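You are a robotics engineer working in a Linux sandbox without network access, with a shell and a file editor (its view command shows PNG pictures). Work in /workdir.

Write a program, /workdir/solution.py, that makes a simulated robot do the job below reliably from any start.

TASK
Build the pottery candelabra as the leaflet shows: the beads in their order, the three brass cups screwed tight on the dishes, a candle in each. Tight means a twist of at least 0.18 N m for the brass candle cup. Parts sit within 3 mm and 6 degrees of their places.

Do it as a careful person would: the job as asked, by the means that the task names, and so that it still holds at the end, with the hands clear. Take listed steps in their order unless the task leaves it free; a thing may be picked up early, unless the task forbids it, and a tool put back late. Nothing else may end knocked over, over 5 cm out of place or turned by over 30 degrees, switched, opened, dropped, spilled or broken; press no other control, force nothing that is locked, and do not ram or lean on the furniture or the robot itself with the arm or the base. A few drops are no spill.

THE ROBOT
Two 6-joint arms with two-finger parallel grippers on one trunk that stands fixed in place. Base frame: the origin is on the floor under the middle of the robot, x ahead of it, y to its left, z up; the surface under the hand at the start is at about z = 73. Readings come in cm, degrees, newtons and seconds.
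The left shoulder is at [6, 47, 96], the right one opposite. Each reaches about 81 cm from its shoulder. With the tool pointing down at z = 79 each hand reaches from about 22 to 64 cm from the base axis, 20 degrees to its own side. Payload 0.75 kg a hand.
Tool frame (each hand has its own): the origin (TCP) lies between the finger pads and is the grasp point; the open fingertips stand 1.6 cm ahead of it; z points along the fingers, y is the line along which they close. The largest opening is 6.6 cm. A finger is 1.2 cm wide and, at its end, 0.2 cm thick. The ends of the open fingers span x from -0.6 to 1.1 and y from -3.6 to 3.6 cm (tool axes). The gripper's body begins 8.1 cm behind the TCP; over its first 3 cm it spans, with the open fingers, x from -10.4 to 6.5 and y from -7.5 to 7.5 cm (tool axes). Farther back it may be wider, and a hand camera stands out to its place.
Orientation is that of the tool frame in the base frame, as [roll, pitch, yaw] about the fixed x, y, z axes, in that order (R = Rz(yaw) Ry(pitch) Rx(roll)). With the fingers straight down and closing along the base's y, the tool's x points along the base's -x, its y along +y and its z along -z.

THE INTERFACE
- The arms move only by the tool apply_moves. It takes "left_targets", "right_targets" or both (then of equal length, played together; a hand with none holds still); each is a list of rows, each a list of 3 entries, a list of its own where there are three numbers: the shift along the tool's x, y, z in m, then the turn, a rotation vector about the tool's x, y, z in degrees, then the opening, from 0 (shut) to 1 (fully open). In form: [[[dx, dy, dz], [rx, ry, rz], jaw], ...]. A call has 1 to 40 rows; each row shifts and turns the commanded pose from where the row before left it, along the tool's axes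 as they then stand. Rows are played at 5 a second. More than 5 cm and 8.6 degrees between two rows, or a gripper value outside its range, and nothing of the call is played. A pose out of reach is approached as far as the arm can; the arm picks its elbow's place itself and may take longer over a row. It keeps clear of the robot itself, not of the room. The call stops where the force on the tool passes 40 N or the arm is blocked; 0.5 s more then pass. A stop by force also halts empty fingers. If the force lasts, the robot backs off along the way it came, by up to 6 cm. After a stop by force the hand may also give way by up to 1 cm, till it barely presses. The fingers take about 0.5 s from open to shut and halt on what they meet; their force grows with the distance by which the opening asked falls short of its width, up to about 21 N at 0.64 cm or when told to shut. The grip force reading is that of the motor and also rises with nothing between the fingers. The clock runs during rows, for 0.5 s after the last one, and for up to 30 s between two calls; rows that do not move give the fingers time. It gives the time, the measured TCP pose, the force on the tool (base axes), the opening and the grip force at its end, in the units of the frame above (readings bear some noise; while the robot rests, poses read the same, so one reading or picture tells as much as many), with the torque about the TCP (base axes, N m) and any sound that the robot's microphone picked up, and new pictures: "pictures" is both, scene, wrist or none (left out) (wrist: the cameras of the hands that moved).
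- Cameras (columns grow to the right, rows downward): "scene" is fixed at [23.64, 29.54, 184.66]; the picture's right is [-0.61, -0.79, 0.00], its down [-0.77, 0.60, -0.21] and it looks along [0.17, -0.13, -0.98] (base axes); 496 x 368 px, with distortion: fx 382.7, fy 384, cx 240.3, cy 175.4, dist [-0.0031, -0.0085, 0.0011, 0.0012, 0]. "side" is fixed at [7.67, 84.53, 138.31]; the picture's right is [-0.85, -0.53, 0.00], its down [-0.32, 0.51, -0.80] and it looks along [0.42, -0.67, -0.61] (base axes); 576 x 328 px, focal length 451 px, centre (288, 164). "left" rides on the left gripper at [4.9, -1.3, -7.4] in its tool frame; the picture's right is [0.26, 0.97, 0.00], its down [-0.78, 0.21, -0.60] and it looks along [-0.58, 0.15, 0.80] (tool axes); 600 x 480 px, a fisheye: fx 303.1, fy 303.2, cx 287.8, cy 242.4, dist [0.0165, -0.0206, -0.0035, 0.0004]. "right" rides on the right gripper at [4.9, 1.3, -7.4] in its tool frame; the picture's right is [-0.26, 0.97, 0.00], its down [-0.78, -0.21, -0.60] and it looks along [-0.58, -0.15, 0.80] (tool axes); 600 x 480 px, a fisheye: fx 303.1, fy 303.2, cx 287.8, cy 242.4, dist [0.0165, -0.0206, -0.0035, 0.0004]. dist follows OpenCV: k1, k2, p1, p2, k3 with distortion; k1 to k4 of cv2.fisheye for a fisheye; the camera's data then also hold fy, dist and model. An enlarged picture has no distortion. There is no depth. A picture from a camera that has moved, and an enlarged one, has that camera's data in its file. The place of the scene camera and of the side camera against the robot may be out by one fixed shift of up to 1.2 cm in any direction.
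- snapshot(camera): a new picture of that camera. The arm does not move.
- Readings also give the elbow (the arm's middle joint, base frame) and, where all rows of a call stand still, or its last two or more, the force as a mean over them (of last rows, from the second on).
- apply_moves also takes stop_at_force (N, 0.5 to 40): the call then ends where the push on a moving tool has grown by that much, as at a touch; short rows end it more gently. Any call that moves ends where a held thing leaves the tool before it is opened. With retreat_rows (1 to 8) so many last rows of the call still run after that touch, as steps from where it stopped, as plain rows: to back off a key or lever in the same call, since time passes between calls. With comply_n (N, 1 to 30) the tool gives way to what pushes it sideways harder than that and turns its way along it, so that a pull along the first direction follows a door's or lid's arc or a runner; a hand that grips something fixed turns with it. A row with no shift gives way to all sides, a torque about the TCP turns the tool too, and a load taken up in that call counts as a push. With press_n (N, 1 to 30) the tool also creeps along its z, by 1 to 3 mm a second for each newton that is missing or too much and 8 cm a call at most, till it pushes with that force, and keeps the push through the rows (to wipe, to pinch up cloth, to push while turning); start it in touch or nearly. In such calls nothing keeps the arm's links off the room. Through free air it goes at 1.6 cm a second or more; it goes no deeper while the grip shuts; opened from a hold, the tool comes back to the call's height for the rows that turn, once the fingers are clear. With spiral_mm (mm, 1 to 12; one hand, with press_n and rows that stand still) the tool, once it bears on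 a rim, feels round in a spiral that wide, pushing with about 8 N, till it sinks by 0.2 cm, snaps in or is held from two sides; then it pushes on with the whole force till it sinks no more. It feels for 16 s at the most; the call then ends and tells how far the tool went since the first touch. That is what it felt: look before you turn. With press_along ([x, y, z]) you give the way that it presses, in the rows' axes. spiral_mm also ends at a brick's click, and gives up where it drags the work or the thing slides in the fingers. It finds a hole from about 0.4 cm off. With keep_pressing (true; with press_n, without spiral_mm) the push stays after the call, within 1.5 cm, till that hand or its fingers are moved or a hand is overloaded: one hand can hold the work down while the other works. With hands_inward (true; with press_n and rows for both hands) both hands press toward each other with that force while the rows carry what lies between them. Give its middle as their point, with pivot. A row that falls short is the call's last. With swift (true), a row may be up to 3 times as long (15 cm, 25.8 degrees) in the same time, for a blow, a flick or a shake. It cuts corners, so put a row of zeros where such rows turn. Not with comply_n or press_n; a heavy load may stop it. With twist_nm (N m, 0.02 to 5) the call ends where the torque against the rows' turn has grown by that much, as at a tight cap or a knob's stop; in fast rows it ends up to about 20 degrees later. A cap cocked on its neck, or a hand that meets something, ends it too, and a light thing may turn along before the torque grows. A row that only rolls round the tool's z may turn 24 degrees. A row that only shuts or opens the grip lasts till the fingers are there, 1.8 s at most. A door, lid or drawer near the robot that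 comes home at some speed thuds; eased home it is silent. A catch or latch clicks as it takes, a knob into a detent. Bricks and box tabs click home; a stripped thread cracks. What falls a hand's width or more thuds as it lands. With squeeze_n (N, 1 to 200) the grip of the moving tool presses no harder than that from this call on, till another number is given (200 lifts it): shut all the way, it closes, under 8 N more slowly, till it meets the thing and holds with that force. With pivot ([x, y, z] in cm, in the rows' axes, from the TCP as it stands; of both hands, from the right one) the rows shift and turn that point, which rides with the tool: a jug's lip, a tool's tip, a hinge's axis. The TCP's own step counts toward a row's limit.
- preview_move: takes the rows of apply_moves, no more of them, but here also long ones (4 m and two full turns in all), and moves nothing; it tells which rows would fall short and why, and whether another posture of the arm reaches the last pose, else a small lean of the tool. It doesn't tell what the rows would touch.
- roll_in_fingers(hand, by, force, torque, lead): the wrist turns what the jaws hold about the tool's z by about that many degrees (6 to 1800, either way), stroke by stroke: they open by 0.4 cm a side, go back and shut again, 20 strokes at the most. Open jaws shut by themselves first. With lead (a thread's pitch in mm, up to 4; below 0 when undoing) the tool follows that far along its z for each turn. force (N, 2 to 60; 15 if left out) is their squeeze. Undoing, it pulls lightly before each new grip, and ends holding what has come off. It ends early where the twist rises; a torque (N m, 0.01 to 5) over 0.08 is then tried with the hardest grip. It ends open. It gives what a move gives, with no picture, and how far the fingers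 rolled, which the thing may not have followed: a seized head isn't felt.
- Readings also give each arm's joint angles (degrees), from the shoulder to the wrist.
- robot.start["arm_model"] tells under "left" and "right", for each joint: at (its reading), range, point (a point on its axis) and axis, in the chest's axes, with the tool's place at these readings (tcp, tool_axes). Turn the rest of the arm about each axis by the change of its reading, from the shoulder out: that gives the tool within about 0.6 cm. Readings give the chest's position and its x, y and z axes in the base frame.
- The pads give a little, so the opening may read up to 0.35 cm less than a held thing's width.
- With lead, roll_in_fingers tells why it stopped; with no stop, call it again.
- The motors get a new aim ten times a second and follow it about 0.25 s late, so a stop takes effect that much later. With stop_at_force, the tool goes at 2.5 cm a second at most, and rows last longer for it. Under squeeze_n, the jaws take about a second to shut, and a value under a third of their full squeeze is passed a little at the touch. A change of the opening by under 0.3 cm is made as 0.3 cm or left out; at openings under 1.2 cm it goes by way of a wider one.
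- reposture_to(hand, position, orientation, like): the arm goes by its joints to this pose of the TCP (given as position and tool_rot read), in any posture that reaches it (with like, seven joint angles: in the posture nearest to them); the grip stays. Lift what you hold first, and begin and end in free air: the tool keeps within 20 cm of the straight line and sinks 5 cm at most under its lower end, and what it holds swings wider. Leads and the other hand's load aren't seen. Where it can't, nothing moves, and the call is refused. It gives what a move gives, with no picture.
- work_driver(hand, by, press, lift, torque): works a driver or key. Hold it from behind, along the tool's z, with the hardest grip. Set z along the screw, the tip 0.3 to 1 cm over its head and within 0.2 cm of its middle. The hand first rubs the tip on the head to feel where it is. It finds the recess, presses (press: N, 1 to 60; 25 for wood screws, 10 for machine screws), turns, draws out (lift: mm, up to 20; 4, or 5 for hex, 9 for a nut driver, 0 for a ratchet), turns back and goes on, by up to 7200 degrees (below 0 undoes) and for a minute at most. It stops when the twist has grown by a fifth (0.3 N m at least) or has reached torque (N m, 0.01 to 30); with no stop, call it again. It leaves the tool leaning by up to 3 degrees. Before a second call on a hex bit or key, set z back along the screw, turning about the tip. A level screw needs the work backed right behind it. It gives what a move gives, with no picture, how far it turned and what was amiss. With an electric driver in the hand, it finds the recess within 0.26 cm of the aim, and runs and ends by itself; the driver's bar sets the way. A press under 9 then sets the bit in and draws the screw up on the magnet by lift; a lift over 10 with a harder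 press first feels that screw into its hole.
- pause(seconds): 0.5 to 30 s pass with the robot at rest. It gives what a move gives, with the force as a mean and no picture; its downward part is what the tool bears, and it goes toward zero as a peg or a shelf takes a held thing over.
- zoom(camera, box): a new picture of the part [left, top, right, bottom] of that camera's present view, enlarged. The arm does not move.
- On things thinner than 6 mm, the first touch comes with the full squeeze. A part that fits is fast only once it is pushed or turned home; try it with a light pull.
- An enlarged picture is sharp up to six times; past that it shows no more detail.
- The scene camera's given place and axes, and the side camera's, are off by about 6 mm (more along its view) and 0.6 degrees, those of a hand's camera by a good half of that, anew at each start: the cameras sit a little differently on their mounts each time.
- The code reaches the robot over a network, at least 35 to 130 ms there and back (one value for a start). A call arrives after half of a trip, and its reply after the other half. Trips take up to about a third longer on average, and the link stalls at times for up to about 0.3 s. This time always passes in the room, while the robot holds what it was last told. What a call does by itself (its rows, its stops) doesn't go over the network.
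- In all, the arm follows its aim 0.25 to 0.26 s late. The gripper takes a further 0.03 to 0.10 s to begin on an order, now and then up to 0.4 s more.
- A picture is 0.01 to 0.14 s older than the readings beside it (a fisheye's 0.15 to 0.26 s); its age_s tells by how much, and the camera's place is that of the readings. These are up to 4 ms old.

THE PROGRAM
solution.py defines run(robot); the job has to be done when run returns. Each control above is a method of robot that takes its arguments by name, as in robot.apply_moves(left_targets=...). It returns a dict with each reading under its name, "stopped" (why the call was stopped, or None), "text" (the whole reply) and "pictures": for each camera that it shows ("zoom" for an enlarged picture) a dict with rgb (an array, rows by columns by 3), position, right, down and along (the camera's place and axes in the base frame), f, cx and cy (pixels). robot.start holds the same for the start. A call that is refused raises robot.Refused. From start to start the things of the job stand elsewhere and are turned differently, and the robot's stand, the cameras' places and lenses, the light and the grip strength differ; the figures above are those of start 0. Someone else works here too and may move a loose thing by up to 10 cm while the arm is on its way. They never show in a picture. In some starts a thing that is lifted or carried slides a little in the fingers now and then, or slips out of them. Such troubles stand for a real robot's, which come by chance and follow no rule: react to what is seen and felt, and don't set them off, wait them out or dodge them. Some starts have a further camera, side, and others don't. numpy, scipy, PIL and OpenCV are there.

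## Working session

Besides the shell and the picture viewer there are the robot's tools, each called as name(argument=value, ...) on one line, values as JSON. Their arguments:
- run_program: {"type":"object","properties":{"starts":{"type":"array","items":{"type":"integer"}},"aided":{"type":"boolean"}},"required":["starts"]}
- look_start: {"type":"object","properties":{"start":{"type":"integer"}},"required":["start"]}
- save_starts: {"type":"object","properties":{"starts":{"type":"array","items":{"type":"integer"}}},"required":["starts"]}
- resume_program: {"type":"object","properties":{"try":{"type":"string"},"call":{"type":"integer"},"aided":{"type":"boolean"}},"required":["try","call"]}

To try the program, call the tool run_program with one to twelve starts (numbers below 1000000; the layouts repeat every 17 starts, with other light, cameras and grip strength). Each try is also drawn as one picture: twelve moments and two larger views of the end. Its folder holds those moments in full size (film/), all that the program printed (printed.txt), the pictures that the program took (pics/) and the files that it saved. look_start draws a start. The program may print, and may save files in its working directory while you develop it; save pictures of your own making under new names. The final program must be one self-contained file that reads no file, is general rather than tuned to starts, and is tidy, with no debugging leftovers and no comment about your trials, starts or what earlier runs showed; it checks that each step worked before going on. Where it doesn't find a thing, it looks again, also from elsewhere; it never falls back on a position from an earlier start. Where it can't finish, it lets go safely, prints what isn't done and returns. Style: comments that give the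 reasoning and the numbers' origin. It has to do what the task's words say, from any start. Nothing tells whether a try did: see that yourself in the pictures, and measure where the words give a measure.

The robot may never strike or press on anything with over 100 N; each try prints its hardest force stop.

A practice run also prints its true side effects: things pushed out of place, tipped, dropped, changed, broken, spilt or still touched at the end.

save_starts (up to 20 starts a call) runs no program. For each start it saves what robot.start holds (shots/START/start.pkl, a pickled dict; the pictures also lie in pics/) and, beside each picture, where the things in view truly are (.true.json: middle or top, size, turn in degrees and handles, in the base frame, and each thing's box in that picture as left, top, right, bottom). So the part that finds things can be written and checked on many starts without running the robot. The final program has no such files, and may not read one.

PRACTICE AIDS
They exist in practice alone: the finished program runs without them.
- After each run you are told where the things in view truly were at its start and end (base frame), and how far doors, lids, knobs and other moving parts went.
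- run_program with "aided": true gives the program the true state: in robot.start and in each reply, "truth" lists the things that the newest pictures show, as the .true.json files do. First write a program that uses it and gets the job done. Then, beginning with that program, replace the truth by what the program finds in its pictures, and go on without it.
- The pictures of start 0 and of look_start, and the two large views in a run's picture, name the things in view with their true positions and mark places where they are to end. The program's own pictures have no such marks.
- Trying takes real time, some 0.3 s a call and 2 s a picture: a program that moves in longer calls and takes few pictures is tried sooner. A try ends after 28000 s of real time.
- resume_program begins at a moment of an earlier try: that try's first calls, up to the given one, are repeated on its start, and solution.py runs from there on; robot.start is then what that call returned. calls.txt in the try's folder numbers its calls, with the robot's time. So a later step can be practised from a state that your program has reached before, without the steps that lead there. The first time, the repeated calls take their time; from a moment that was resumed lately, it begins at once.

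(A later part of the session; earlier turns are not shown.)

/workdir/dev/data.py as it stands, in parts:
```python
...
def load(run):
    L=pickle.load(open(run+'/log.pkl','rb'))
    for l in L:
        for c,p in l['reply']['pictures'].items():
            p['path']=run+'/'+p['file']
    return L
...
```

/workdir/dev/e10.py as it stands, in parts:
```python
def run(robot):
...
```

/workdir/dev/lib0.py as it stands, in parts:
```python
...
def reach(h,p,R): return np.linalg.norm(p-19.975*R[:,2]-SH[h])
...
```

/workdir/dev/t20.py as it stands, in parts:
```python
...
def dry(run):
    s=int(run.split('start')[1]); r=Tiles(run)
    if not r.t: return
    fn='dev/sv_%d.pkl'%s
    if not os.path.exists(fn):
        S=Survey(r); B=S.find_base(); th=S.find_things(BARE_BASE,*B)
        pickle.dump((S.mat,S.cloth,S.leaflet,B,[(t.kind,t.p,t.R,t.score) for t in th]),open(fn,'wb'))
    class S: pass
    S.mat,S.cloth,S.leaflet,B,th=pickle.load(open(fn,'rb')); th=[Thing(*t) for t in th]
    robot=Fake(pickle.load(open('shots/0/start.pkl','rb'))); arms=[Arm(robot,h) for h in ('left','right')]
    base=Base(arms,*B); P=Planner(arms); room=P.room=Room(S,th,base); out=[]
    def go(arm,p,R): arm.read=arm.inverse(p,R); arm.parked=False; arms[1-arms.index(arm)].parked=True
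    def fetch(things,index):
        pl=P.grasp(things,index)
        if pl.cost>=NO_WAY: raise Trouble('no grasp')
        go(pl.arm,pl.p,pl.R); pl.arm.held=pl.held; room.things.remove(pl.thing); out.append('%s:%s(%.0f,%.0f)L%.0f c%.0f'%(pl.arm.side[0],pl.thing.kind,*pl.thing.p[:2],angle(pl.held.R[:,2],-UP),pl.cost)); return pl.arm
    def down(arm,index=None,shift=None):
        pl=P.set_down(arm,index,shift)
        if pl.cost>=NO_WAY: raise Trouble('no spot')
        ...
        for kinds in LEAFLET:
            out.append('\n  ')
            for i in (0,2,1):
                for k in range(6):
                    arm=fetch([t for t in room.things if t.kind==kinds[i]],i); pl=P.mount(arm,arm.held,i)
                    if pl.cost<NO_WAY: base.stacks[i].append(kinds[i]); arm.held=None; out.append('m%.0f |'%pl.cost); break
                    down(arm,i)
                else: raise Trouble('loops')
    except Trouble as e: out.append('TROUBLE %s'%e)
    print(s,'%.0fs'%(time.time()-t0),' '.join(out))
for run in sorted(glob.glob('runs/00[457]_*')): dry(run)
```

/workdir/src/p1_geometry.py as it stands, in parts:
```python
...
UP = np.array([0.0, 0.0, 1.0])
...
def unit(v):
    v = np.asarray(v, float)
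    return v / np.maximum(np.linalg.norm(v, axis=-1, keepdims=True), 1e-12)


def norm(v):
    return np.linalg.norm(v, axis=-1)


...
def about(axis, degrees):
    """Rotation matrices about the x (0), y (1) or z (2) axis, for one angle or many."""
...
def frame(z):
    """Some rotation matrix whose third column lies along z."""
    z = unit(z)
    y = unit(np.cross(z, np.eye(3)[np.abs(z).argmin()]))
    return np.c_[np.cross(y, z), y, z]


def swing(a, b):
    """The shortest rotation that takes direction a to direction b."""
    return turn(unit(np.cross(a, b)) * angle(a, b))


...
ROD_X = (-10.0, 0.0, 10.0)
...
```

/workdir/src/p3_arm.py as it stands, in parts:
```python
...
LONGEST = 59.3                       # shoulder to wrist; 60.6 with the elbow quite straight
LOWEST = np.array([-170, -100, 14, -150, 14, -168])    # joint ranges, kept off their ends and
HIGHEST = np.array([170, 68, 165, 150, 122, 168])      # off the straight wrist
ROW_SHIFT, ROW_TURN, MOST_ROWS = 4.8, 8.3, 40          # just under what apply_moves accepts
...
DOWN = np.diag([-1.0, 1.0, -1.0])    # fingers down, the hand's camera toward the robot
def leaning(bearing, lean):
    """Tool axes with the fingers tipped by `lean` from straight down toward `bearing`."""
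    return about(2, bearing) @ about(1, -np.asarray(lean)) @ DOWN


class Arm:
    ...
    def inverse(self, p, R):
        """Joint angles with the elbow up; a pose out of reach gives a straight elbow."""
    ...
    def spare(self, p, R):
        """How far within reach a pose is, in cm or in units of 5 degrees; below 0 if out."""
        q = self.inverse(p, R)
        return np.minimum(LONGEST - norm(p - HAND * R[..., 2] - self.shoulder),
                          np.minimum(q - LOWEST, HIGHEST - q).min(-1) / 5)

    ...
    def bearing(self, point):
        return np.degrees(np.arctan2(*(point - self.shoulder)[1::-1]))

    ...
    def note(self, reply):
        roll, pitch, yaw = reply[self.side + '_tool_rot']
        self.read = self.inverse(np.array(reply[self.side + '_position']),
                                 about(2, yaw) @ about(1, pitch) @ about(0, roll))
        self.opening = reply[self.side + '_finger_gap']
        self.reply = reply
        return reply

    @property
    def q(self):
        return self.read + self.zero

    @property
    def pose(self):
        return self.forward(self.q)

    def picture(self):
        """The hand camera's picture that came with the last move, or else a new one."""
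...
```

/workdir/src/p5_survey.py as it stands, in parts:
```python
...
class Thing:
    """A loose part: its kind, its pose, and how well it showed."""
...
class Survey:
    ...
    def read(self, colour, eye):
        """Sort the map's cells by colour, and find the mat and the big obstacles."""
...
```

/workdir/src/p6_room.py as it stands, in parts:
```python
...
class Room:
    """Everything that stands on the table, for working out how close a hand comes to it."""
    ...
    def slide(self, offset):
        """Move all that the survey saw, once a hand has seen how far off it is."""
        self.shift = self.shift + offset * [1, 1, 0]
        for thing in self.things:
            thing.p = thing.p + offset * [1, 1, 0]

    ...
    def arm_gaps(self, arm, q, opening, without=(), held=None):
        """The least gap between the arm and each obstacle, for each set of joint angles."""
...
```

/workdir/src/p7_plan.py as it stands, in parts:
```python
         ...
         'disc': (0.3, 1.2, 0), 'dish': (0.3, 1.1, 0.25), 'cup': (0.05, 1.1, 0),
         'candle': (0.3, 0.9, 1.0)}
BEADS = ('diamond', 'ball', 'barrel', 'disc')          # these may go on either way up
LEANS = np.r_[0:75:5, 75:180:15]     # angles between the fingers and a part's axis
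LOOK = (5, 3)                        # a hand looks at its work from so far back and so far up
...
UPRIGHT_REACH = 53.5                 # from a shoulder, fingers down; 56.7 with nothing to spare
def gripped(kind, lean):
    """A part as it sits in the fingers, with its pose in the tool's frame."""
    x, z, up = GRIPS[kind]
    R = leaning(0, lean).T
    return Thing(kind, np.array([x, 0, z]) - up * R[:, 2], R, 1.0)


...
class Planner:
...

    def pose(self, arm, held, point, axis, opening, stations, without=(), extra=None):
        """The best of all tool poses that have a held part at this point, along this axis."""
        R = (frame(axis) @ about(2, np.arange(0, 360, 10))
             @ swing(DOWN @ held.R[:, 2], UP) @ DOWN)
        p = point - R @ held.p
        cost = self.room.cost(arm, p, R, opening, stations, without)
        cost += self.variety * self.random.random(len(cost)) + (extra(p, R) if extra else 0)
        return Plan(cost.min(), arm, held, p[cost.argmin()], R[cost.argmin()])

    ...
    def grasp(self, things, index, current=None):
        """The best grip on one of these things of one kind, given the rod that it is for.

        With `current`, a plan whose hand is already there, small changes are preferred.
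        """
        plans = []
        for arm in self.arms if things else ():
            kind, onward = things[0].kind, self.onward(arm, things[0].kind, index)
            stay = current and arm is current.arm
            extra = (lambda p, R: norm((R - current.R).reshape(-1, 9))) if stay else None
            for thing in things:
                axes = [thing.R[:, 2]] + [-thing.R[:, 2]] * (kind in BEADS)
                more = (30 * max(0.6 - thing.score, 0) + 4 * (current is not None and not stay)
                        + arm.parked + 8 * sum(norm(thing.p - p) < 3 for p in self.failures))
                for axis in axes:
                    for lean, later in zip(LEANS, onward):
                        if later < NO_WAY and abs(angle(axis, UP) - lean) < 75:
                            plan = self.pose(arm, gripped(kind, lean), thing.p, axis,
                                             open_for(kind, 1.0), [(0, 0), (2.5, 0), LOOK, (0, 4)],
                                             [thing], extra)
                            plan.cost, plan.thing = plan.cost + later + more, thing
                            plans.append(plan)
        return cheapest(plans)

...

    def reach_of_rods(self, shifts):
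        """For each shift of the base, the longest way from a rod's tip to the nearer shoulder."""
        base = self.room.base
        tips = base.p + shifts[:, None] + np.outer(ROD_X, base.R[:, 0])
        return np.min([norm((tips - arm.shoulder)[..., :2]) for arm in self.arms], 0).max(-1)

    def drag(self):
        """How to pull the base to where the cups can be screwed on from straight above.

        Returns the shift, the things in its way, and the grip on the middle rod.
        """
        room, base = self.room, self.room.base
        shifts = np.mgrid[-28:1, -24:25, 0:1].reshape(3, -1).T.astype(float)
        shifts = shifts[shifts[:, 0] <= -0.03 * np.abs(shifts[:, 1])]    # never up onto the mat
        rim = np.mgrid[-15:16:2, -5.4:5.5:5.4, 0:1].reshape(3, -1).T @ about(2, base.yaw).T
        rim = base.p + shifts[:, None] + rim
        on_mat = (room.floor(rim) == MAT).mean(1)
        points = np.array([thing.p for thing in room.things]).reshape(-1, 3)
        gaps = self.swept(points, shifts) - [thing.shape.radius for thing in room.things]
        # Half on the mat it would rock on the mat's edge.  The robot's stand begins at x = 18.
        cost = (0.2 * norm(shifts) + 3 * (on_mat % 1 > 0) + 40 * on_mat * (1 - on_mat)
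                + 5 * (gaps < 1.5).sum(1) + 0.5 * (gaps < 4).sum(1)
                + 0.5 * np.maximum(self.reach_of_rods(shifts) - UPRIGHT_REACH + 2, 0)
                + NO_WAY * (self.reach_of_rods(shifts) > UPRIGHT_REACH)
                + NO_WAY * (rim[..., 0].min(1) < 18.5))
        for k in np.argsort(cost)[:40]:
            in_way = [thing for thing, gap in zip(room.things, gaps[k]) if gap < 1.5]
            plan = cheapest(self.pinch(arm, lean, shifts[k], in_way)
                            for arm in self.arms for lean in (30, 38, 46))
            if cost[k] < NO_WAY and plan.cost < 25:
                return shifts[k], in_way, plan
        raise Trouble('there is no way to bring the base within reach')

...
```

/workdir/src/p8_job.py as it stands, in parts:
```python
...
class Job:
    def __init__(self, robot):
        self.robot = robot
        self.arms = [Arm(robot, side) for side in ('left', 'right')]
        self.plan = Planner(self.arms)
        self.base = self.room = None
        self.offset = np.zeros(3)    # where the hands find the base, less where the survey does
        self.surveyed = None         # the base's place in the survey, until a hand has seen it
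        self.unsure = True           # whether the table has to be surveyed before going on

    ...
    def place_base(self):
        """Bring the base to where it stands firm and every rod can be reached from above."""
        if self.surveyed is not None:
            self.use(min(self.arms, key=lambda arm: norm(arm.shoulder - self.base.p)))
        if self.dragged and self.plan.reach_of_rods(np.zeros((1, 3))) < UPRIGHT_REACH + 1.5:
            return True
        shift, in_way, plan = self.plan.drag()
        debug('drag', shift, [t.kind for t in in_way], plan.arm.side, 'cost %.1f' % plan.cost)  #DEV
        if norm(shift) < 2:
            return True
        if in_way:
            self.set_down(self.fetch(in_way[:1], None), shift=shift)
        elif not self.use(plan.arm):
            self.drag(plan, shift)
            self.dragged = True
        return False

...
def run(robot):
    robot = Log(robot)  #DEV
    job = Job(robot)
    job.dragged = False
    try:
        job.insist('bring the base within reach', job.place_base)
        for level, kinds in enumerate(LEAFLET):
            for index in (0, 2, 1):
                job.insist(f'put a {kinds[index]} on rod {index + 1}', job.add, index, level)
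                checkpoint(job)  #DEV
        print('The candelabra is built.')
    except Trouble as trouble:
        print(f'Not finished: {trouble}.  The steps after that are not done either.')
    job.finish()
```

```bash
cd /workdir && python - <<'E'
s=open('dev/t20.py').read()
s=s.replace("    except Trouble as e: out.append('TROUBLE %s'%e)\n","""    except Trouble as e:
        out.append('TROUBLE %s'%e)
        for t in room.things:
            for arm in arms:
                for lean in (50,55,60,65,70,75):
                    h=gripped(t.kind,lean); R=leaning(arm.bearing(t.p),lean); p=t.p-R@h.p
                    print(t.kind,t.p,arm.side,lean,'spare %.1f'%arm.spare(p,R),room.arm_gaps(arm,arm.inverse(p,R),4,[t]))
""")
s=s.replace("for run in sorted(glob.glob('runs/00[457]_*')): dry(run)","for run in sorted(glob.glob('runs/00[457]_*')):\n    if len(sys.argv)<2 or run.split('start')[1] in sys.argv[1:]: dry(run)")
open('dev/t20.py','w').write(s)
E
python dev/t20.py 29 14 | cut -c1-220
```

```text
candle [68.36 -3.21 78.13] left 50 spare -5.0 [ 5.23 43.61 12.77 11.13  9.12  7.82 12.82 10.81  9.29  7.94  6.84  3.88 13.6  12.07  8.05  6.27  5.67]
candle [68.36 -3.21 78.13] left 55 spare -4.0 [ 5.06 43.25 11.98 11.42  8.14  7.06 12.59  9.71  8.18  6.84  5.9   3.42 12.6  11.07  7.17  5.38  4.98]
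candle [68.36 -3.21 78.13] left 60 spare -3.3 [ 4.12 42.89 11.19 11.72  7.14  6.28 11.36  8.53  7.01  5.68  4.95  3.15 11.52  9.99  6.26  4.45  4.33]
candle [68.36 -3.21 78.13] left 65 spare -3.6 [ 3.15 42.55 10.79 11.25  6.15  5.54 10.07  7.31  5.81  4.51  4.07  3.11 10.37  8.85  5.33  3.53  3.76]
candle [68.36 -3.21 78.13] left 70 spare -3.9 [ 2.18 42.42 10.39  9.7   5.24  4.88  8.72  6.1   4.62  3.37  3.35  3.11  9.19  7.67  4.44  2.67  3.35]
candle [68.36 -3.21 78.13] left 75 spare -4.3 [ 1.23 42.41 10.1   8.11  4.49  4.35  7.3   4.94  3.51  2.36  2.89  3.12  7.99  6.48  3.65  1.97  3.15]
candle [68.36 -3.21 78.13] right 50 spare -2.0 [ 5.04 29.51  9.93 17.1  18.64 18.19 17.49 16.66 16.13 17.64 18.  ]
candle [68.36 -3.21 78.13] right 55 spare -0.8 [ 4.86 29.78  9.94 16.66 18.47 17.81 17.22 16.44 15.97 17.5  17.86]
candle [68.36 -3.21 78.13] right 60 spare -1.0 [ 3.93 29.38  9.95 16.24 18.36 17.47 17.   16.28 15.85 17.39 17.76]
candle [68.36 -3.21 78.13] right 65 spare -2.8 [ 3.   28.92  9.96 15.85 18.28 17.18 16.83 16.17 15.77 17.31 17.72]
candle [68.36 -3.21 78.13] right 70 spare -6.0 [ 2.07 28.27  9.87 15.48 18.22 16.93 16.72 16.11 15.72 17.28 17.73]
candle [68.36 -3.21 78.13] right 75 spare -6.0 [ 1.15 27.53  9.88 15.17 18.18 16.73 16.67 16.07 15.73 17.31 17.81]
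29 6s drag [42.71  3.89]+[-9. 12.] yaw 138 right c1 
   l:diamond(57,23)L25 c2 m2 | r:diamond(51,-15)L45 c6 m4 | r:ball(37,-29)L40 c2 m1 | 
   l:ball(40,41)L15 c2 m1 | l:ball(70,18)L45 c4 m1 | l:disc(62,32)L20 c1 m1 | 
   r:disc(52,-35)L30 c3 m0 | r:disc(63,-3)L45 c4 m1 | l:barrel(43,30)L20 c2 m0 | 
   l:dish(61,43)L25 c1 m1 | r:dish(38,-16)L50 c3 m1 | r:dish(61,-37)L35 c4 m0 | 
   l:cup(76,28)L50 c19 -> (54,33) c2 l:cup(54,33)L0 c6 m6 | r:cup(56,-14)L10 c26 -> (27,3) c2 l:cup(27,3)L0 c7 m6 | r:cup(68,-39)L70 c47 -> (27,3)L c29 r:cup(27,3)L55 c26 -> (27,3) c2 l:cup(27,3)L0 c7 m6 | 
   l:candle(65,18)L30 c0 m0 | l:candle(77,34)L45 c2 m1 | TROUBLE no grasp
candle [66.41  3.34 77.24] left 50 spare -0.2 [ 4.15 42.31  4.15  6.96  7.11  6.41 13.45 11.93  7.81  6.04  4.8   8.95  8.25  6.84  5.69  4.1   0.03]
candle [66.41  3.34 77.24] left 55 spare -0.4 [ 3.97 42.27  4.16  6.34  6.52  5.18 12.57 11.05  6.85  5.09  4.34  8.62  6.75  5.25  3.91  2.89 -1.19]
candle [66.41  3.34 77.24] left 60 spare -2.2 [ 3.04 42.47  4.17  5.86  5.43  3.6  11.16  9.67  5.74  3.98  3.27  7.59  4.99  3.47  2.13  1.51 -2.  ]
candle [66.41  3.34 77.24] left 65 spare -6.0 [ 2.11 42.68  4.18  5.54 12.75  4.3   1.96 16.19 13.77 12.3  11.04 10.64  8.54  9.65  8.16  4.53  2.77  2.21  6.1   3.21  1.68  0.34  0.08 -2.22]
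candle [66.41  3.34 77.24] left 70 spare -6.0 [ 1.18 42.69  4.19  5.41 11.92  3.19  0.55 15.03 12.84 11.38 10.14  9.86  8.07  8.13  6.66  3.27  1.48  1.27  4.37  1.42 -0.1  -1.43 -1.23 -2.22]
candle [66.41  3.34 77.24] left 75 spare -6.0 [ 0.26 42.71  4.2   4.02 11.07  2.21 -0.26 13.88 11.83 10.39  9.18  9.07  7.7   6.64  5.19  2.01  0.21  0.66  2.58 -0.33 -1.82 -2.77 -2.39 -2.11]
candle [66.41  3.34 77.24] right 50 spare -3.7 [ 4.31 25.69  6.18 13.42]
candle [66.41  3.34 77.24] right 55 spare -3.2 [ 4.09 24.94  5.39 12.8 ]
candle [66.41  3.34 77.24] right 60 spare -3.5 [ 3.1  24.3   4.78 12.23]
candle [66.41  3.34 77.24] right 65 spare -3.0 [ 2.11 24.18  4.38 11.79]
candle [66.41  3.34 77.24] right 70 spare -2.5 [ 1.18 23.97  4.39 11.57]
candle [66.41  3.34 77.24] right 75 spare -6.0 [ 0.26 23.37  4.3  11.37]
14 7s drag [41.   15.47]+[-2.  3.] yaw 0 left c2 
   r:diamond(29,2)L40 c2 m1 | r:diamond(59,-12)L25 c26 -> (30,3) c2 l:diamond(30,3)L20 c3 m2 | l:ball(65,13)L35 c2 m1 | 
   l:ball(30,-12)L25 c1 m1 | l:ball(32,40)L25 c2 m0 | l:disc(64,50)L20 c1 m0 | 
   l:disc(59,3)L40 c2 m1 | r:disc(40,-22)L0 c27 -> (27,3) c2 l:disc(27,3)L20 c2 m0 | l:barrel(43,43)L20 c1 m0 | 
   l:dish(54,48)L20 c1 m1 | r:dish(61,-23)L15 c27 -> (27,3) c3 l:dish(27,3)L20 c2 m1 | r:dish(50,-31)L50 c4 m0 | 
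   l:cup(58,40)L55 c17 -> (54,39) c2 l:cup(54,39)L0 c6 m6 | l:cup(49,-8)L40 c16 -> (30,3) c2 l:cup(30,3)L0 c6 m6 | r:cup(58,-38)L0 c26 -> (27,3) c3 l:cup(27,3)L0 c7 m6 | 
   l:candle(67,38)L25 c0 m0 | r:candle(54,-11)L10 c26 -> (30,3) c2 l:candle(30,3)L20 c1 m0 | TROUBLE no grasp
```

```bash
cd /workdir && python - <<'E'
import pickle
s=pickle.load(open('shots/0/start.pkl','rb'))
print(s['arm_model']['left'])
print(s['left_joint angles'])
E
```

```text
{'at': [39.83, 5.02, 0.0, 81.46, 0.0, 94.72, 39.72], 'range': [[-175.0, 175.0], [-104.0, 70.0], [0.0, 0.0], [2.0, 178.0], [-175.0, 175.0], [-105.0, 126.0], [-175.0, 175.0]], 'point': [[6.0, 47.0, -4.8], [6.0, 47.0, 0.0], [6.0, 47.0, 0.0], [12.57, 41.52, 29.36], [27.9, 28.73, 30.59], [35.56, 22.34, 31.21], [35.4, 22.48, 20.74]], 'axis': [[0.0, 0.0, -1.0], [0.6405, 0.7679, 0.0], [0.0, 0.0, 0.0], [0.6405, 0.7679, 0.0], [-0.7665, 0.6393, -0.0615], [0.6405, 0.7679, -0.0001], [0.0161, -0.0133, 0.9998]], 'slides': [False, False, False, False, False, False, False], 'tcp': [35.25, 22.61, 11.24], 'tool_axes': [[-0.9999, 0.001, 0.0153], [0.0012, 0.9999, 0.0133], [-0.0153, 0.0133, -0.9998]]}
[39.8, 5.0, 0.0, 81.5, 0.0, 94.7, 39.7]
```

```bash
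cd /workdir && python - <<'E'
s=open('src/p3_arm.py').read()
s=s.replace("""LOWEST = np.array([-170, -100, 14, -150, 14, -168])    # joint ranges, kept off their ends and
HIGHEST = np.array([170, 68, 165, 150, 122, 168])      # off the straight wrist""","""LOWEST = np.array([-170, -100, 14, -150, 7, -168])     # joint ranges, kept off their ends and
HIGHEST = np.array([170, 69.3, 165, 150, 122, 168])    # off the straight wrist""")
s=s.replace("""        q = self.inverse(p, R)
        return np.minimum(LONGEST""","""        q = self.inverse(p, R) - self.zero
        return np.minimum(LONGEST""")
open('src/p3_arm.py','w').write(s)
s=open('src/p7_plan.py').read()
s=s.replace("'candle': (0.3, 0.9, 1.0)}","'candle': (0.3, 1.1, 1.8)}")
s=s.replace("LEANS = np.r_[0:75:5, 75:180:15]     #","LEANS = np.r_[0:50:5, 50:66:2, 70, 75:180:15]    #")
s=s.replace("""        R = (frame(axis) @ about(2, np.arange(0, 360, 10))
             @ swing(DOWN @ held.R[:, 2], UP) @ DOWN)
""","""        # One of them points straight away from the shoulder, for the longest reach.
        x, y, _ = (point - arm.shoulder) * [1, 1, 0] @ frame(axis)
        R = (frame(axis) @ about(2, np.degrees(np.arctan2(y, x)) + np.arange(0, 360, 10))
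             @ swing(DOWN @ held.R[:, 2], UP) @ DOWN)
""")
s=s.replace("""                        + arm.parked + 8 * sum(norm(thing.p - p) < 3 for p in self.failures))
""","""                        + arm.parked + 8 * sum(norm(thing.p - p) < 3 for p in self.failures))
                # The farthest go first, while the stacks that the arm passes over are low.
                more -= 0.8 * max(self.distances(thing.p).min() - 62, 0)
""")
s=s.replace("""    def pose(self, arm, held,""","""    def distances(self, points):
        \"\"\"Level distances from each arm's shoulder, along a new first axis.\"\"\"
        return np.array([norm((points - arm.shoulder)[..., :2]) for arm in self.arms])

    def pose(self, arm, held,""")
s=s.replace("""    def reach_of_rods(self, shifts):
        \"\"\"For each shift of the base, the longest way from a rod's tip to the nearer shoulder.\"\"\"
        base = self.room.base
        tips = base.p + shifts[:, None] + np.outer(ROD_X, base.R[:, 0])
        return np.min([norm((tips - arm.shoulder)[..., :2]) for arm in self.arms], 0).max(-1)

""","")
s=s.replace("""        # Half on the mat it would rock on the mat's edge.  The robot's stand begins at x = 18.
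        cost = (0.2 * norm(shifts) + 3 * (on_mat % 1 > 0) + 40 * on_mat * (1 - on_mat)
                + 5 * (gaps < 1.5).sum(1) + 0.5 * (gaps < 4).sum(1)
                + 0.5 * np.maximum(self.reach_of_rods(shifts) - UPRIGHT_REACH + 2, 0)
                + NO_WAY * (self.reach_of_rods(shifts) > UPRIGHT_REACH)
                + NO_WAY * (rim[..., 0].min(1) < 18.5))
""","""        rods = base.rods() + shifts[:, None]
        nearer, farther = np.sort(self.distances(rods), 0)
        # Half on the mat it would rock on the mat's edge.  The robot's stand begins at x = 18.
        cost = (0.2 * norm(shifts) + 3 * (on_mat % 1 > 0) + 40 * on_mat * (1 - on_mat)
                + 5 * (gaps < 1.5).sum(1) + 0.5 * (gaps < 4).sum(1)
                + 0.5 * np.maximum(nearer.max(1) - UPRIGHT_REACH + 2, 0)
                + 0.5 * np.maximum(farther - 64, 0).sum(1)
                + NO_WAY * (nearer.max(1) > UPRIGHT_REACH) + NO_WAY * (rim[..., 0].min(1) < 18.5))
        # To reach a far part the arm lies low over the last 32 cm, where no rod should stand.
        for point, distances in zip(points, self.distances(points).T):
            if distances.min() > 64:
                back = unit((self.arms[distances.argmin()].shoulder - point) * [1, 1, 0])
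                lane = point + np.clip((rods - point) @ back, 0, 32)[..., None] * back
                cost += np.maximum(11 - norm((rods - lane)[..., :2]).min(1), 0)
""")
open('src/p7_plan.py','w').write(s)
s=open('src/p4_base.py').read()
s=s.replace("""    @property
    def yaw(self):""","""    def rods(self):
        return self.p + np.outer(ROD_X, self.R[:, 0])

    @property
    def yaw(self):""")
open('src/p4_base.py','w').write(s)
s=open('src/p8_job.py').read()
s=s.replace("self.plan.reach_of_rods(np.zeros((1, 3))) < UPRIGHT_REACH + 1.5","self.plan.distances(self.base.rods()).min(0).max() < UPRIGHT_REACH + 1.5")
s=s.replace("    job.dragged = False\n","").replace("""        self.unsure = True           # whether""","""        self.dragged = False
        self.unsure = True           # whether""")
open('src/p8_job.py','w').write(s)
s=open('dev/t20.py').read()
s=s.replace("th=[Thing(*t) for t in th]\n","th=[Thing(*t) for t in th]\n    off=np.r_[json.load(open(f'shots/{s%17}/pics/000_scene.true.json'))['things'][0]['centre'][:2]-B[0][:2],0]; B=(B[0]+off,B[1])\n")
s=s.replace("room=P.room=Room(S,th,base); out=[]","room=P.room=Room(S,th,base); room.slide(off); out=[]")
open('dev/t20.py','w').write(s)
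E
python dev/t20.py | cut -c1-260
```

```text
17 11s drag [36.3  5.6]+[-4. -2.] yaw 51 right c1 
   r:diamond(58,-35)L25 c2 m2 | l:diamond(48,30)L20 c3 m2 | l:ball(69,20)L35 c-2 m1 | 
   l:ball(33,43)L25 c2 m0 | r:ball(33,-25)L30 c3 m1 | r:disc(60,-9)L25 c-1 m0 | 
   r:disc(24,-13)L15 c1 m1 | l:disc(51,42)L20 c2 m0 | l:barrel(48,49)L20 c0 m0 | 
   l:dish(69,49)L30 c0 m0 | r:dish(60,-24)L30 c2 m1 | r:dish(50,-18)L25 c1 m0 | 
   r:cup(46,-38)L0 c6 m6 | l:cup(69,37)L20 c14 -> (54,42) c1 l:cup(54,42)L0 c6 m6 | r:cup(60,-16)L15 c26 -> (24,15) c5 l:cup(24,15)L0 c7 m6 | 
   l:candle(60,13)L30 c-1 m0 | l:candle(59,22)L30 c0 m0 | l:candle(60,33)L30 c0 m0 |
22 11s drag [41.5 14.3]+[-11.  -2.] yaw 117 right c1 
   r:diamond(56,-12)L30 c2 m1 | l:diamond(43,35)L20 c6 m3 | l:ball(69,25)L30 c-2 m2 | 
   r:ball(48,-14)L25 c1 m0 | l:ball(31,53)L15 c3 m1 | l:disc(76,43)L40 c-5 m1 | 
   l:disc(66,8)L45 c-5 m1 | r:disc(58,-21)L45 c3 m0 | l:barrel(40,46)L75 c2 m1 | 
   r:dish(65,-11)L40 c-3 m1 | r:dish(37,-6)L45 c2 m1 | l:dish(61,51)L10 c3 m1 | 
   l:cup(67,42)L15 c15 -> (54,39) c1 l:cup(54,39)L0 c6 m6 | r:cup(66,-22)L25 c24 -> (24,0) c4 l:cup(24,0)L0 c7 m6 | r:cup(36,-28)L0 c26 -> (24,0) c4 l:cup(24,0)L0 c7 m6 | 
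   l:candle(71,16)L45 c-7 m1 | l:candle(58,23)L30 c0 m0 | l:candle(55,49)L25 c0 m0 |
26 9s drag [34.5  5.7]+[-5. -4.] yaw 81 right c1 
   r:diamond(42,-14)L20 c2 m2 | l:diamond(43,29)L20 c3 m2 | l:ball(53,18)L30 c1 m1 | 
   l:ball(35,31)L10 c1 m1 | r:ball(40,-20)L25 c2 m1 | l:disc(58,5)L30 c-2 m0 | 
   l:disc(60,47)L25 c1 m0 | r:disc(38,-29)L25 c8 m0 | l:barrel(45,37)L20 c1 m0 | 
   l:dish(70,41)L30 c-1 m0 | r:dish(59,-40)L25 c2 m1 | r:dish(50,-29)L20 c1 m0 | 
   r:cup(47,-40)L0 c6 m6 | l:cup(67,33)L20 c15 -> (51,30) c1 l:cup(51,30)L0 c6 m6 | r:cup(35,-42)L0 c7 m6 | 
   l:candle(63,16)L30 c-2 m0 | l:candle(59,19)L30 c0 m0 | l:candle(53,42)L25 c0 m0 |
candle [75.06 33.87 77.17] left 50 spare 0.6 [ 5.02 75.24  7.92 39.28  9.52]
candle [75.06 33.87 77.17] left 55 spare -1.1 [ 4.82 75.3   7.93 38.89  9.28]
candle [75.06 33.87 77.17] left 60 spare -6.0 [ 3.88 75.15  7.93 38.55  9.09]
candle [75.06 33.87 77.17] left 65 spare -6.0 [ 2.93 75.06  7.94 37.75  8.97]
candle [75.06 33.87 77.17] left 70 spare -6.0 [ 1.98 74.97  7.95 36.96  8.9 ]
candle [75.06 33.87 77.17] left 75 spare -6.0 [ 1.05 75.09  7.95 36.21  8.89]
candle [75.06 33.87 77.17] right 50 spare -31.1 [ 6.09 37.56 20.94 10.18  8.34 10.07  7.8   8.09 17.34 10.92 10.15  8.98  7.64  5.59 12.05 11.07  8.38  6.61 17.32 16.38 15.47 14.85 15.64]
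candle [75.06 33.87 77.17] right 55 spare -30.1 [ 6.34 37.27 20.23 10.6   7.25  9.75  6.95  7.48 17.1  11.57  9.54  8.06  6.71  4.74 12.69 11.66  7.68  5.89 17.67 16.82 15.93 14.99 15.26]
candle [75.06 33.87 77.17] right 60 spare -29.1 [ 5.84 36.75 19.73 11.04  6.34  9.47  6.05  6.87 16.66 11.66  8.54  7.05  5.71  3.82 12.31 10.79  6.95  5.15 17.97 16.83 15.53 14.49 14.88]
candle [75.06 33.87 77.17] right 65 spare -28.4 [ 5.36 36.41 19.23 11.47  5.64  9.25  5.09  6.27 16.23 10.59  7.48  5.99  4.64  2.85 11.34  9.82  6.22  4.41 17.96 16.22 14.97 14.   14.53]
candle [75.06 33.87 77.17] right 70 spare -27.9 [ 4.89 36.07 19.04 11.56  5.18  9.07  4.1   5.72 15.81  9.47  6.36  4.87  3.52  1.83 10.34  8.83  5.5   3.7  17.24 15.62 14.42 13.51 14.21]
candle [75.06 33.87 77.17] right 75 spare -27.5 [ 4.46 35.58 18.84 10.31  4.93  8.94  3.09  5.25 15.42  8.31  5.21  3.71  2.36  0.8   9.32  7.82  4.84  3.07 16.54 15.05 13.91 13.06 13.94]
candle [63.06 17.98 77.07] left 50 spare -6.0 [ 4.92 60.12 13.9  21.75 14.93]
candle [63.06 17.98 77.07] left 55 spare -6.0 [ 4.72 60.35 13.91 21.36 15.1  26.13 25.14 24.79 24.07 23.62 25.16]
candle [63.06 17.98 77.07] left 60 spare -6.0 [ 3.78 60.77 13.92 20.99 15.26 25.9  24.75 24.48 23.8  23.39 24.93]
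candle [63.06 17.98 77.07] left 65 spare -6.0 [ 2.83 60.96 13.92 20.65 15.42 25.72 24.42 24.25 23.61 23.21 24.59]
candle [63.06 17.98 77.07] left 70 spare -6.0 [ 1.89 61.15 13.84 20.35 15.57 25.42 24.15 24.08 23.47 22.94 24.28]
candle [63.06 17.98 77.07] left 75 spare -6.0 [ 0.95 61.34 13.84 20.09 15.71 25.15 23.95 23.93 23.15 22.65 23.99]
candle [63.06 17.98 77.07] right 50 spare -11.3 [ 5.39 36.9  20.    9.75  9.09  7.13  8.17 17.84 10.58  9.77  8.3   6.96  4.96 12.23 11.33  8.31  6.52 17.6  16.81 15.96 15.4  16.01]
candle [63.06 17.98 77.07] right 55 spare -10.2 [ 5.34 36.31 19.23 10.03  8.68  6.03  7.46 17.32 11.16  8.57  7.09  5.76  3.86 12.7  11.18  7.46  5.66 17.85 17.17 16.16 15.14 15.56]
candle [63.06 17.98 77.07] right 60 spare -9.4 [ 4.52 35.92 18.67 10.34  8.35  4.85  6.77 16.82 10.4   7.26  5.79  4.45  2.66 11.55 10.04  6.61  4.81 18.03 16.77 15.54 14.57 15.15]
candle [63.06 17.98 77.07] right 65 spare -8.7 [ 3.69 35.5  18.3  10.64  8.1   3.6   6.15 16.35  9.    5.87  4.39  3.05  1.38 10.34  8.84  5.79  4.02 17.59 16.07 14.91 14.03 14.78]
candle [63.06 17.98 77.07] right 70 spare -8.2 [ 2.87 34.93 17.93  9.54  7.95  2.31  5.66 15.94  7.54  4.41  2.93  1.59  0.06  9.11  7.64  5.07  3.35 16.75 15.41 14.33 13.53 14.5 ]
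candle [63.06 17.98 77.07] right 75 spare -7.9 [ 2.06 34.35 17.76  7.91  7.89  1.05  5.36 15.58  6.03  2.91  1.42  0.08 -1.26  7.9   6.46  4.5   2.91 15.95 14.82 13.83 13.13 14.31]
candle [66.65 -2.9  78.13] left 50 spare -3.3 [ 6.05 42.75 11.73 12.87  7.99 13.15 17.94 13.58 12.36 11.36 10.68 12.03 18.37 17.33 17.28 15.68]
candle [66.65 -2.9  78.13] left 55 spare -2.6 [ 5.84 42.41 10.93 12.47  7.99 13.31 17.49 13.41 12.34 11.41 10.81 12.27 18.56 17.58 16.83 15.17]
candle [66.65 -2.9  78.13] left 60 spare -2.9 [ 4.84 42.06 10.13 12.04  8.   13.47 17.07 13.22 12.34 11.49 10.97 12.49 18.7  17.77 16.31 14.69]
candle [66.65 -2.9  78.13] left 65 spare -1.6 [ 3.88 42.29 10.14 11.48  7.62 13.37 16.88 12.8  12.08 11.3  10.86 12.4  18.32 17.34 16.02 14.46]
candle [66.65 -2.9  78.13] left 70 spare -1.3 [ 2.94 42.3  10.14 10.93  7.3  13.28 16.56 12.41 11.87 11.17 10.77 12.31 17.74 16.6  15.59 14.09]
candle [66.65 -2.9  78.13] left 75 spare -6.0 [ 2.   42.47 10.15 10.43  7.1  13.22 16.33 12.09 11.73 11.11 10.72 12.29 16.87 15.82 15.24 13.84]
candle [66.65 -2.9  78.13] right 50 spare 0.2 [ 5.97 31.07 10.11 11.23 18.7  12.4  18.96 12.94 12.34 11.62 10.89 10.2  19.81 18.81 18.54 16.79]
candle [66.65 -2.9  78.13] right 55 spare 0.7 [ 5.78 30.64 10.12 10.59 18.28 11.46 18.44 12.5  12.1  10.85  9.66  9.28 19.26 18.29 17.84 16.16]
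candle [66.65 -2.9  78.13] right 60 spare -0.4 [ 4.83 30.24 10.13 10.04 17.49 10.21 17.86 12.18 10.83  9.41  8.24  8.3  18.76 17.83 17.17 15.52]
candle [66.65 -2.9  78.13] right 65 spare -6.0 [ 3.88 29.51 10.14  9.61 16.02  9.04 17.34 11.64  9.42  8.04  6.94  7.27 18.33 17.45 16.55 14.95]
candle [66.65 -2.9  78.13] right 70 spare -6.0 [ 2.94 28.98 10.14  9.3  14.63  8.07 16.92 10.16  8.11  6.81  5.81  6.52 17.87 16.73 16.02 14.48]
candle [66.65 -2.9  78.13] right 75 spare -6.0 [ 2.   28.13 10.15  9.01 13.36  7.35 16.63  8.76  6.97  5.79  4.95  6.1  17.01 15.96 15.6  14.14]
cup [ 51.   -30.    75.26] left 50 spare -14.1 [ 2.37 27.19 31.02  2.17 -0.9   1.46  5.73 -0.23 -2.41 -2.01 -1.59 -2.13  5.79  5.15  2.72  0.97 10.93  7.94  6.42  5.06  3.41]
cup [ 51.   -30.    75.26] left 55 spare -13.2 [ 2.52 26.31 30.73  1.39 -0.72  0.27  4.85 -1.01 -2.23 -1.56 -1.73 -2.17  6.57  5.12  1.53 -0.15  9.84  6.87  5.35  4.    2.53]
cup [ 51.   -30.    75.26] left 60 spare -12.4 [ 1.98 25.43 30.63  0.59 -1.07 -0.98  3.94 -1.81 -1.77 -1.3  -2.6  -2.16  5.65  4.15  0.24 -1.51  8.67  5.74  4.22  2.87  1.63]
cup [ 51.   -30.    75.26] left 65 spare -11.8 [ 1.2  24.95 30.33 -0.2  -1.19 -2.17  3.04 -1.46 -0.84 -2.22 -3.52 -2.16  4.62  3.14 -1.03 -2.76  7.44  4.55  3.03  1.7   0.76]
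cup [ 51.   -30.    75.26] left 70 spare -11.4 [ 0.34 24.51 30.22 -0.96 -1.19 -2.41  2.2  -1.   -1.63 -3.15 -3.63 -2.13  3.16  1.67 -2.43 -3.73  6.17  3.34  1.83  0.53  0.04]
cup [ 51.   -30.    75.26] left 75 spare -11.2 [-0.36 24.28 30.09 -1.69 -1.2  -2.13  1.49 -0.62 -2.44 -3.31 -2.67 -1.66  1.59  0.11 -3.39 -2.75  4.87  2.13  0.65 -0.55 -0.39]
cup [ 51.   -30.    75.26] right 50 spare -6.0 [ 1.11  7.51 29.82 12.72]
cup [ 51.   -30.    75.26] right 55 spare -6.0 [ 1.11  7.38 29.83 12.61]
cup [ 51.   -30.    75.26] right 60 spare -6.0 [ 0.71  7.16 29.83 12.5 ]
cup [ 51.   -30.    75.26] right 65 spare -6.0 [-0.11  7.13 29.83 12.41]
cup [ 51.   -30.    75.26] right 70 spare -6.0 [-1.06  6.95 29.84 12.34]
cup [ 51.   -30.    75.26] right 75 spare -6.0 [-2.    7.07 29.84 12.29]
29 11s drag [41.   4.2]+[-7. -6.] yaw 138 right c0 
   r:diamond(49,-15)L25 c2 m1 | l:diamond(55,23)L25 c3 m2 | l:ball(68,19)L35 c-2 m1 | 
   l:ball(38,41)L30 c2 m1 | r:ball(35,-29)L15 c2 m1 | r:disc(61,-3)L40 c-4 m1 | 
   r:disc(51,-34)L20 c1 m0 | l:disc(60,32)L25 c2 m0 | l:barrel(41,31)L15 c1 m1 | 
   l:dish(59,43)L30 c1 m0 | r:dish(36,-15)L20 c3 m1 | r:dish(59,-36)L20 c2 m0 | 
   r:cup(55,-14)L5 c15 -> (48,-21) c1 r:cup(48,-21)L0 c6 m6 | l:cup(74,29)L45 c10 -> (54,33) c2 l:cup(54,33)L0 c6 m6 | r:cup(66,-39)L70 c37 -> (51,-30)L c26 r:cup(51,-30)L75 c35 -> (51,-30)L c25 r:cup(51,-30)L75 c35 -> (51,-30)L c25 r:cup(51,-30)L75 c35 -> (51
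30 6s drag [46.3  3.6]+[-12.  -6.] yaw 144 right c0 
   r:diamond(50,-21)L25 c2 m1 | l:diamond(46,24)L20 c3 m2 | l:ball(69,18)L40 c-4 m1 | 
   l:ball(30,26)L30 c2 m1 | r:ball(32,-24)L15 c2 m1 | r:disc(49,-37)L20 c1 m0 | 
   l:disc(59,26)L30 c2 m0 | l:disc(67,-13)L25 c994 m0 | l:barrel(43,32)L20 c0 m0 | 
   l:dish(53,37)L30 c2 m0 | r:dish(53,-28)L25 c2 m1 | r:dish(53,-46)L20 c1 m0 | 
   r:cup(42,-26)L0 c6 m6 | r:cup(59,-35)L0 c6 m6 | l:cup(63,43)L5 c26 -> (24,-9) c5 r:cup(24,-9)L0 c7 m6 | 
   l:candle(67,9)L45 c-7 m0 | l:candle(71,33)L30 c-3 m0 | r:candle(60,-13)L30 c-0 m0 |
32 6s drag [50.1 -4.1]+[-19.   2.] yaw 90 left c0 l:diamond(37,1)L5 c15 -> (33,21) c1 drag [50.1 -4.1]+[-19.   2.] yaw 90 left c0 
   l:diamond(33,21)L25 c3 m2 | r:diamond(62,-50)L25 c3 m2 | r:ball(66,-13)L40 c-4 m1 | 
   r:ball(56,-60)L20 c1 m1 | l:ball(47,16)L25 c1 m0 | l:disc(67,26)L30 c-1 m0 | 
   r:disc(60,-22)L25 c2 m0 | r:disc(31,-50)L25 c2 m0 | l:barrel(43,29)L20 c1 m0 | 
   l:dish(56,18)L30 c1 m0 | r:dish(53,-39)L20 c2 m1 | r:dish(23,-33)L25 c2 m0 | 
   r:cup(62,-44)L0 c6 m6 | l:cup(65,13)L40 c11 -> (45,18) c2 l:cup(45,18)L0 c6 m6 | r:cup(44,-50)L0 c7 m6 | 
   r:candle(63,-1)L50 c-8 m1 | r:candle(69,-22)L35 c-5 m0 | l:candle(51,30)L25 c1 m0 |
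1 5s drag [49.8  1.6]+[-19.   1.] yaw 84 right c1 
   l:diamond(46,21)L25 c2 m1 | r:diamond(57,-41)L25 c4 m2 | l:ball(64,9)L40 c-3 m1 | 
   l:ball(44,52)L15 c1 m1 | r:ball(44,-19)L25 c2 m1 | r:disc(68,-13)L45 c-4 m1 | 
   r:disc(62,-31)L25 c1 m0 | l:disc(53,32)L20 c2 m0 | l:barrel(46,28)L20 c0 m0 | 
   l:dish(71,27)L40 c-2 m1 | r:dish(53,-29)L25 c2 m1 | r:dish(28,-19)L15 c1 m1 | 
   r:cup(33,-35)L0 c6 m6 | l:cup(60,34)L0 c7 m6 | r:cup(31,-42)L0 c8 m7 | 
   l:candle(63,4)L45 c-6 m0 | r:candle(60,-3)L40 c-5 m0 | l:candle(69,35)L30 c-1 m0 |
14 6s drag [41.1 14.6]+[-7. -5.] yaw 0 right c1 
   r:diamond(60,-13)L25 c2 m1 | r:diamond(29,1)L40 c3 m2 | l:ball(65,12)L40 c-3 m1 | 
   l:ball(30,-13)L25 c1 m1 | l:ball(32,39)L20 c2 m1 | l:disc(59,3)L40 c-4 m1 | 
   l:disc(64,49)L25 c1 m0 | r:disc(40,-23)L35 c3 m0 | l:barrel(44,42)L15 c2 m1 | 
   l:dish(54,47)L20 c1 m1 | r:dish(62,-24)L35 c2 m0 | r:dish(50,-31)L25 c1 m0 | 
   l:cup(49,-9)L45 c16 -> (48,24) c3 l:cup(48,24)L0 c6 m6 | l:cup(58,39)L54 c16 -> (54,39) c1 l:cup(54,39)L0 c6 m6 | r:cup(58,-38)L0 c26 -> (24,-3) c8 l:cup(24,-3)L0 c7 m6 | 
   l:candle(67,2)L54 c-8 m1 | l:candle(67,37)L35 c0 m0 | r:candle(54,-12)L30 c1 m0 |
16 6s drag [43.5  0.7]+[-13.  -2.] yaw 96 left c1 
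   r:diamond(28,-31)L20 c3 m2 | l:diamond(39,19)L20 c5 m2 | l:ball(62,10)L35 c-3 m1 | 
   l:ball(49,35)L20 c1 m1 | r:ball(35,-21)L15 c2 m1 | r:disc(57,0)L40 c-4 m1 | 
   l:disc(55,24)L25 c2 m0 | r:disc(27,-39)L25 c3 m0 | l:barrel(43,37)L15 c2 m1 | 
   l:dish(56,41)L25 c2 m1 | r:dish(59,-31)L25 c2 m1 | r:dish(44,-37)L15 c1 m1 | 
   r:cup(44,-30)L0 c6 m6 | l:cup(64,37)L10 c16 -> (54,45) c1 l:cup(54,45)L0 c6 m6 | r:cup(43,-24)L0 c7 m6 | 
   r:candle(52,-20)L30 c0 m0 | r:candle(54,7)L45 c0 m0 | l:candle(54,35)L25 c1 m0 |
```

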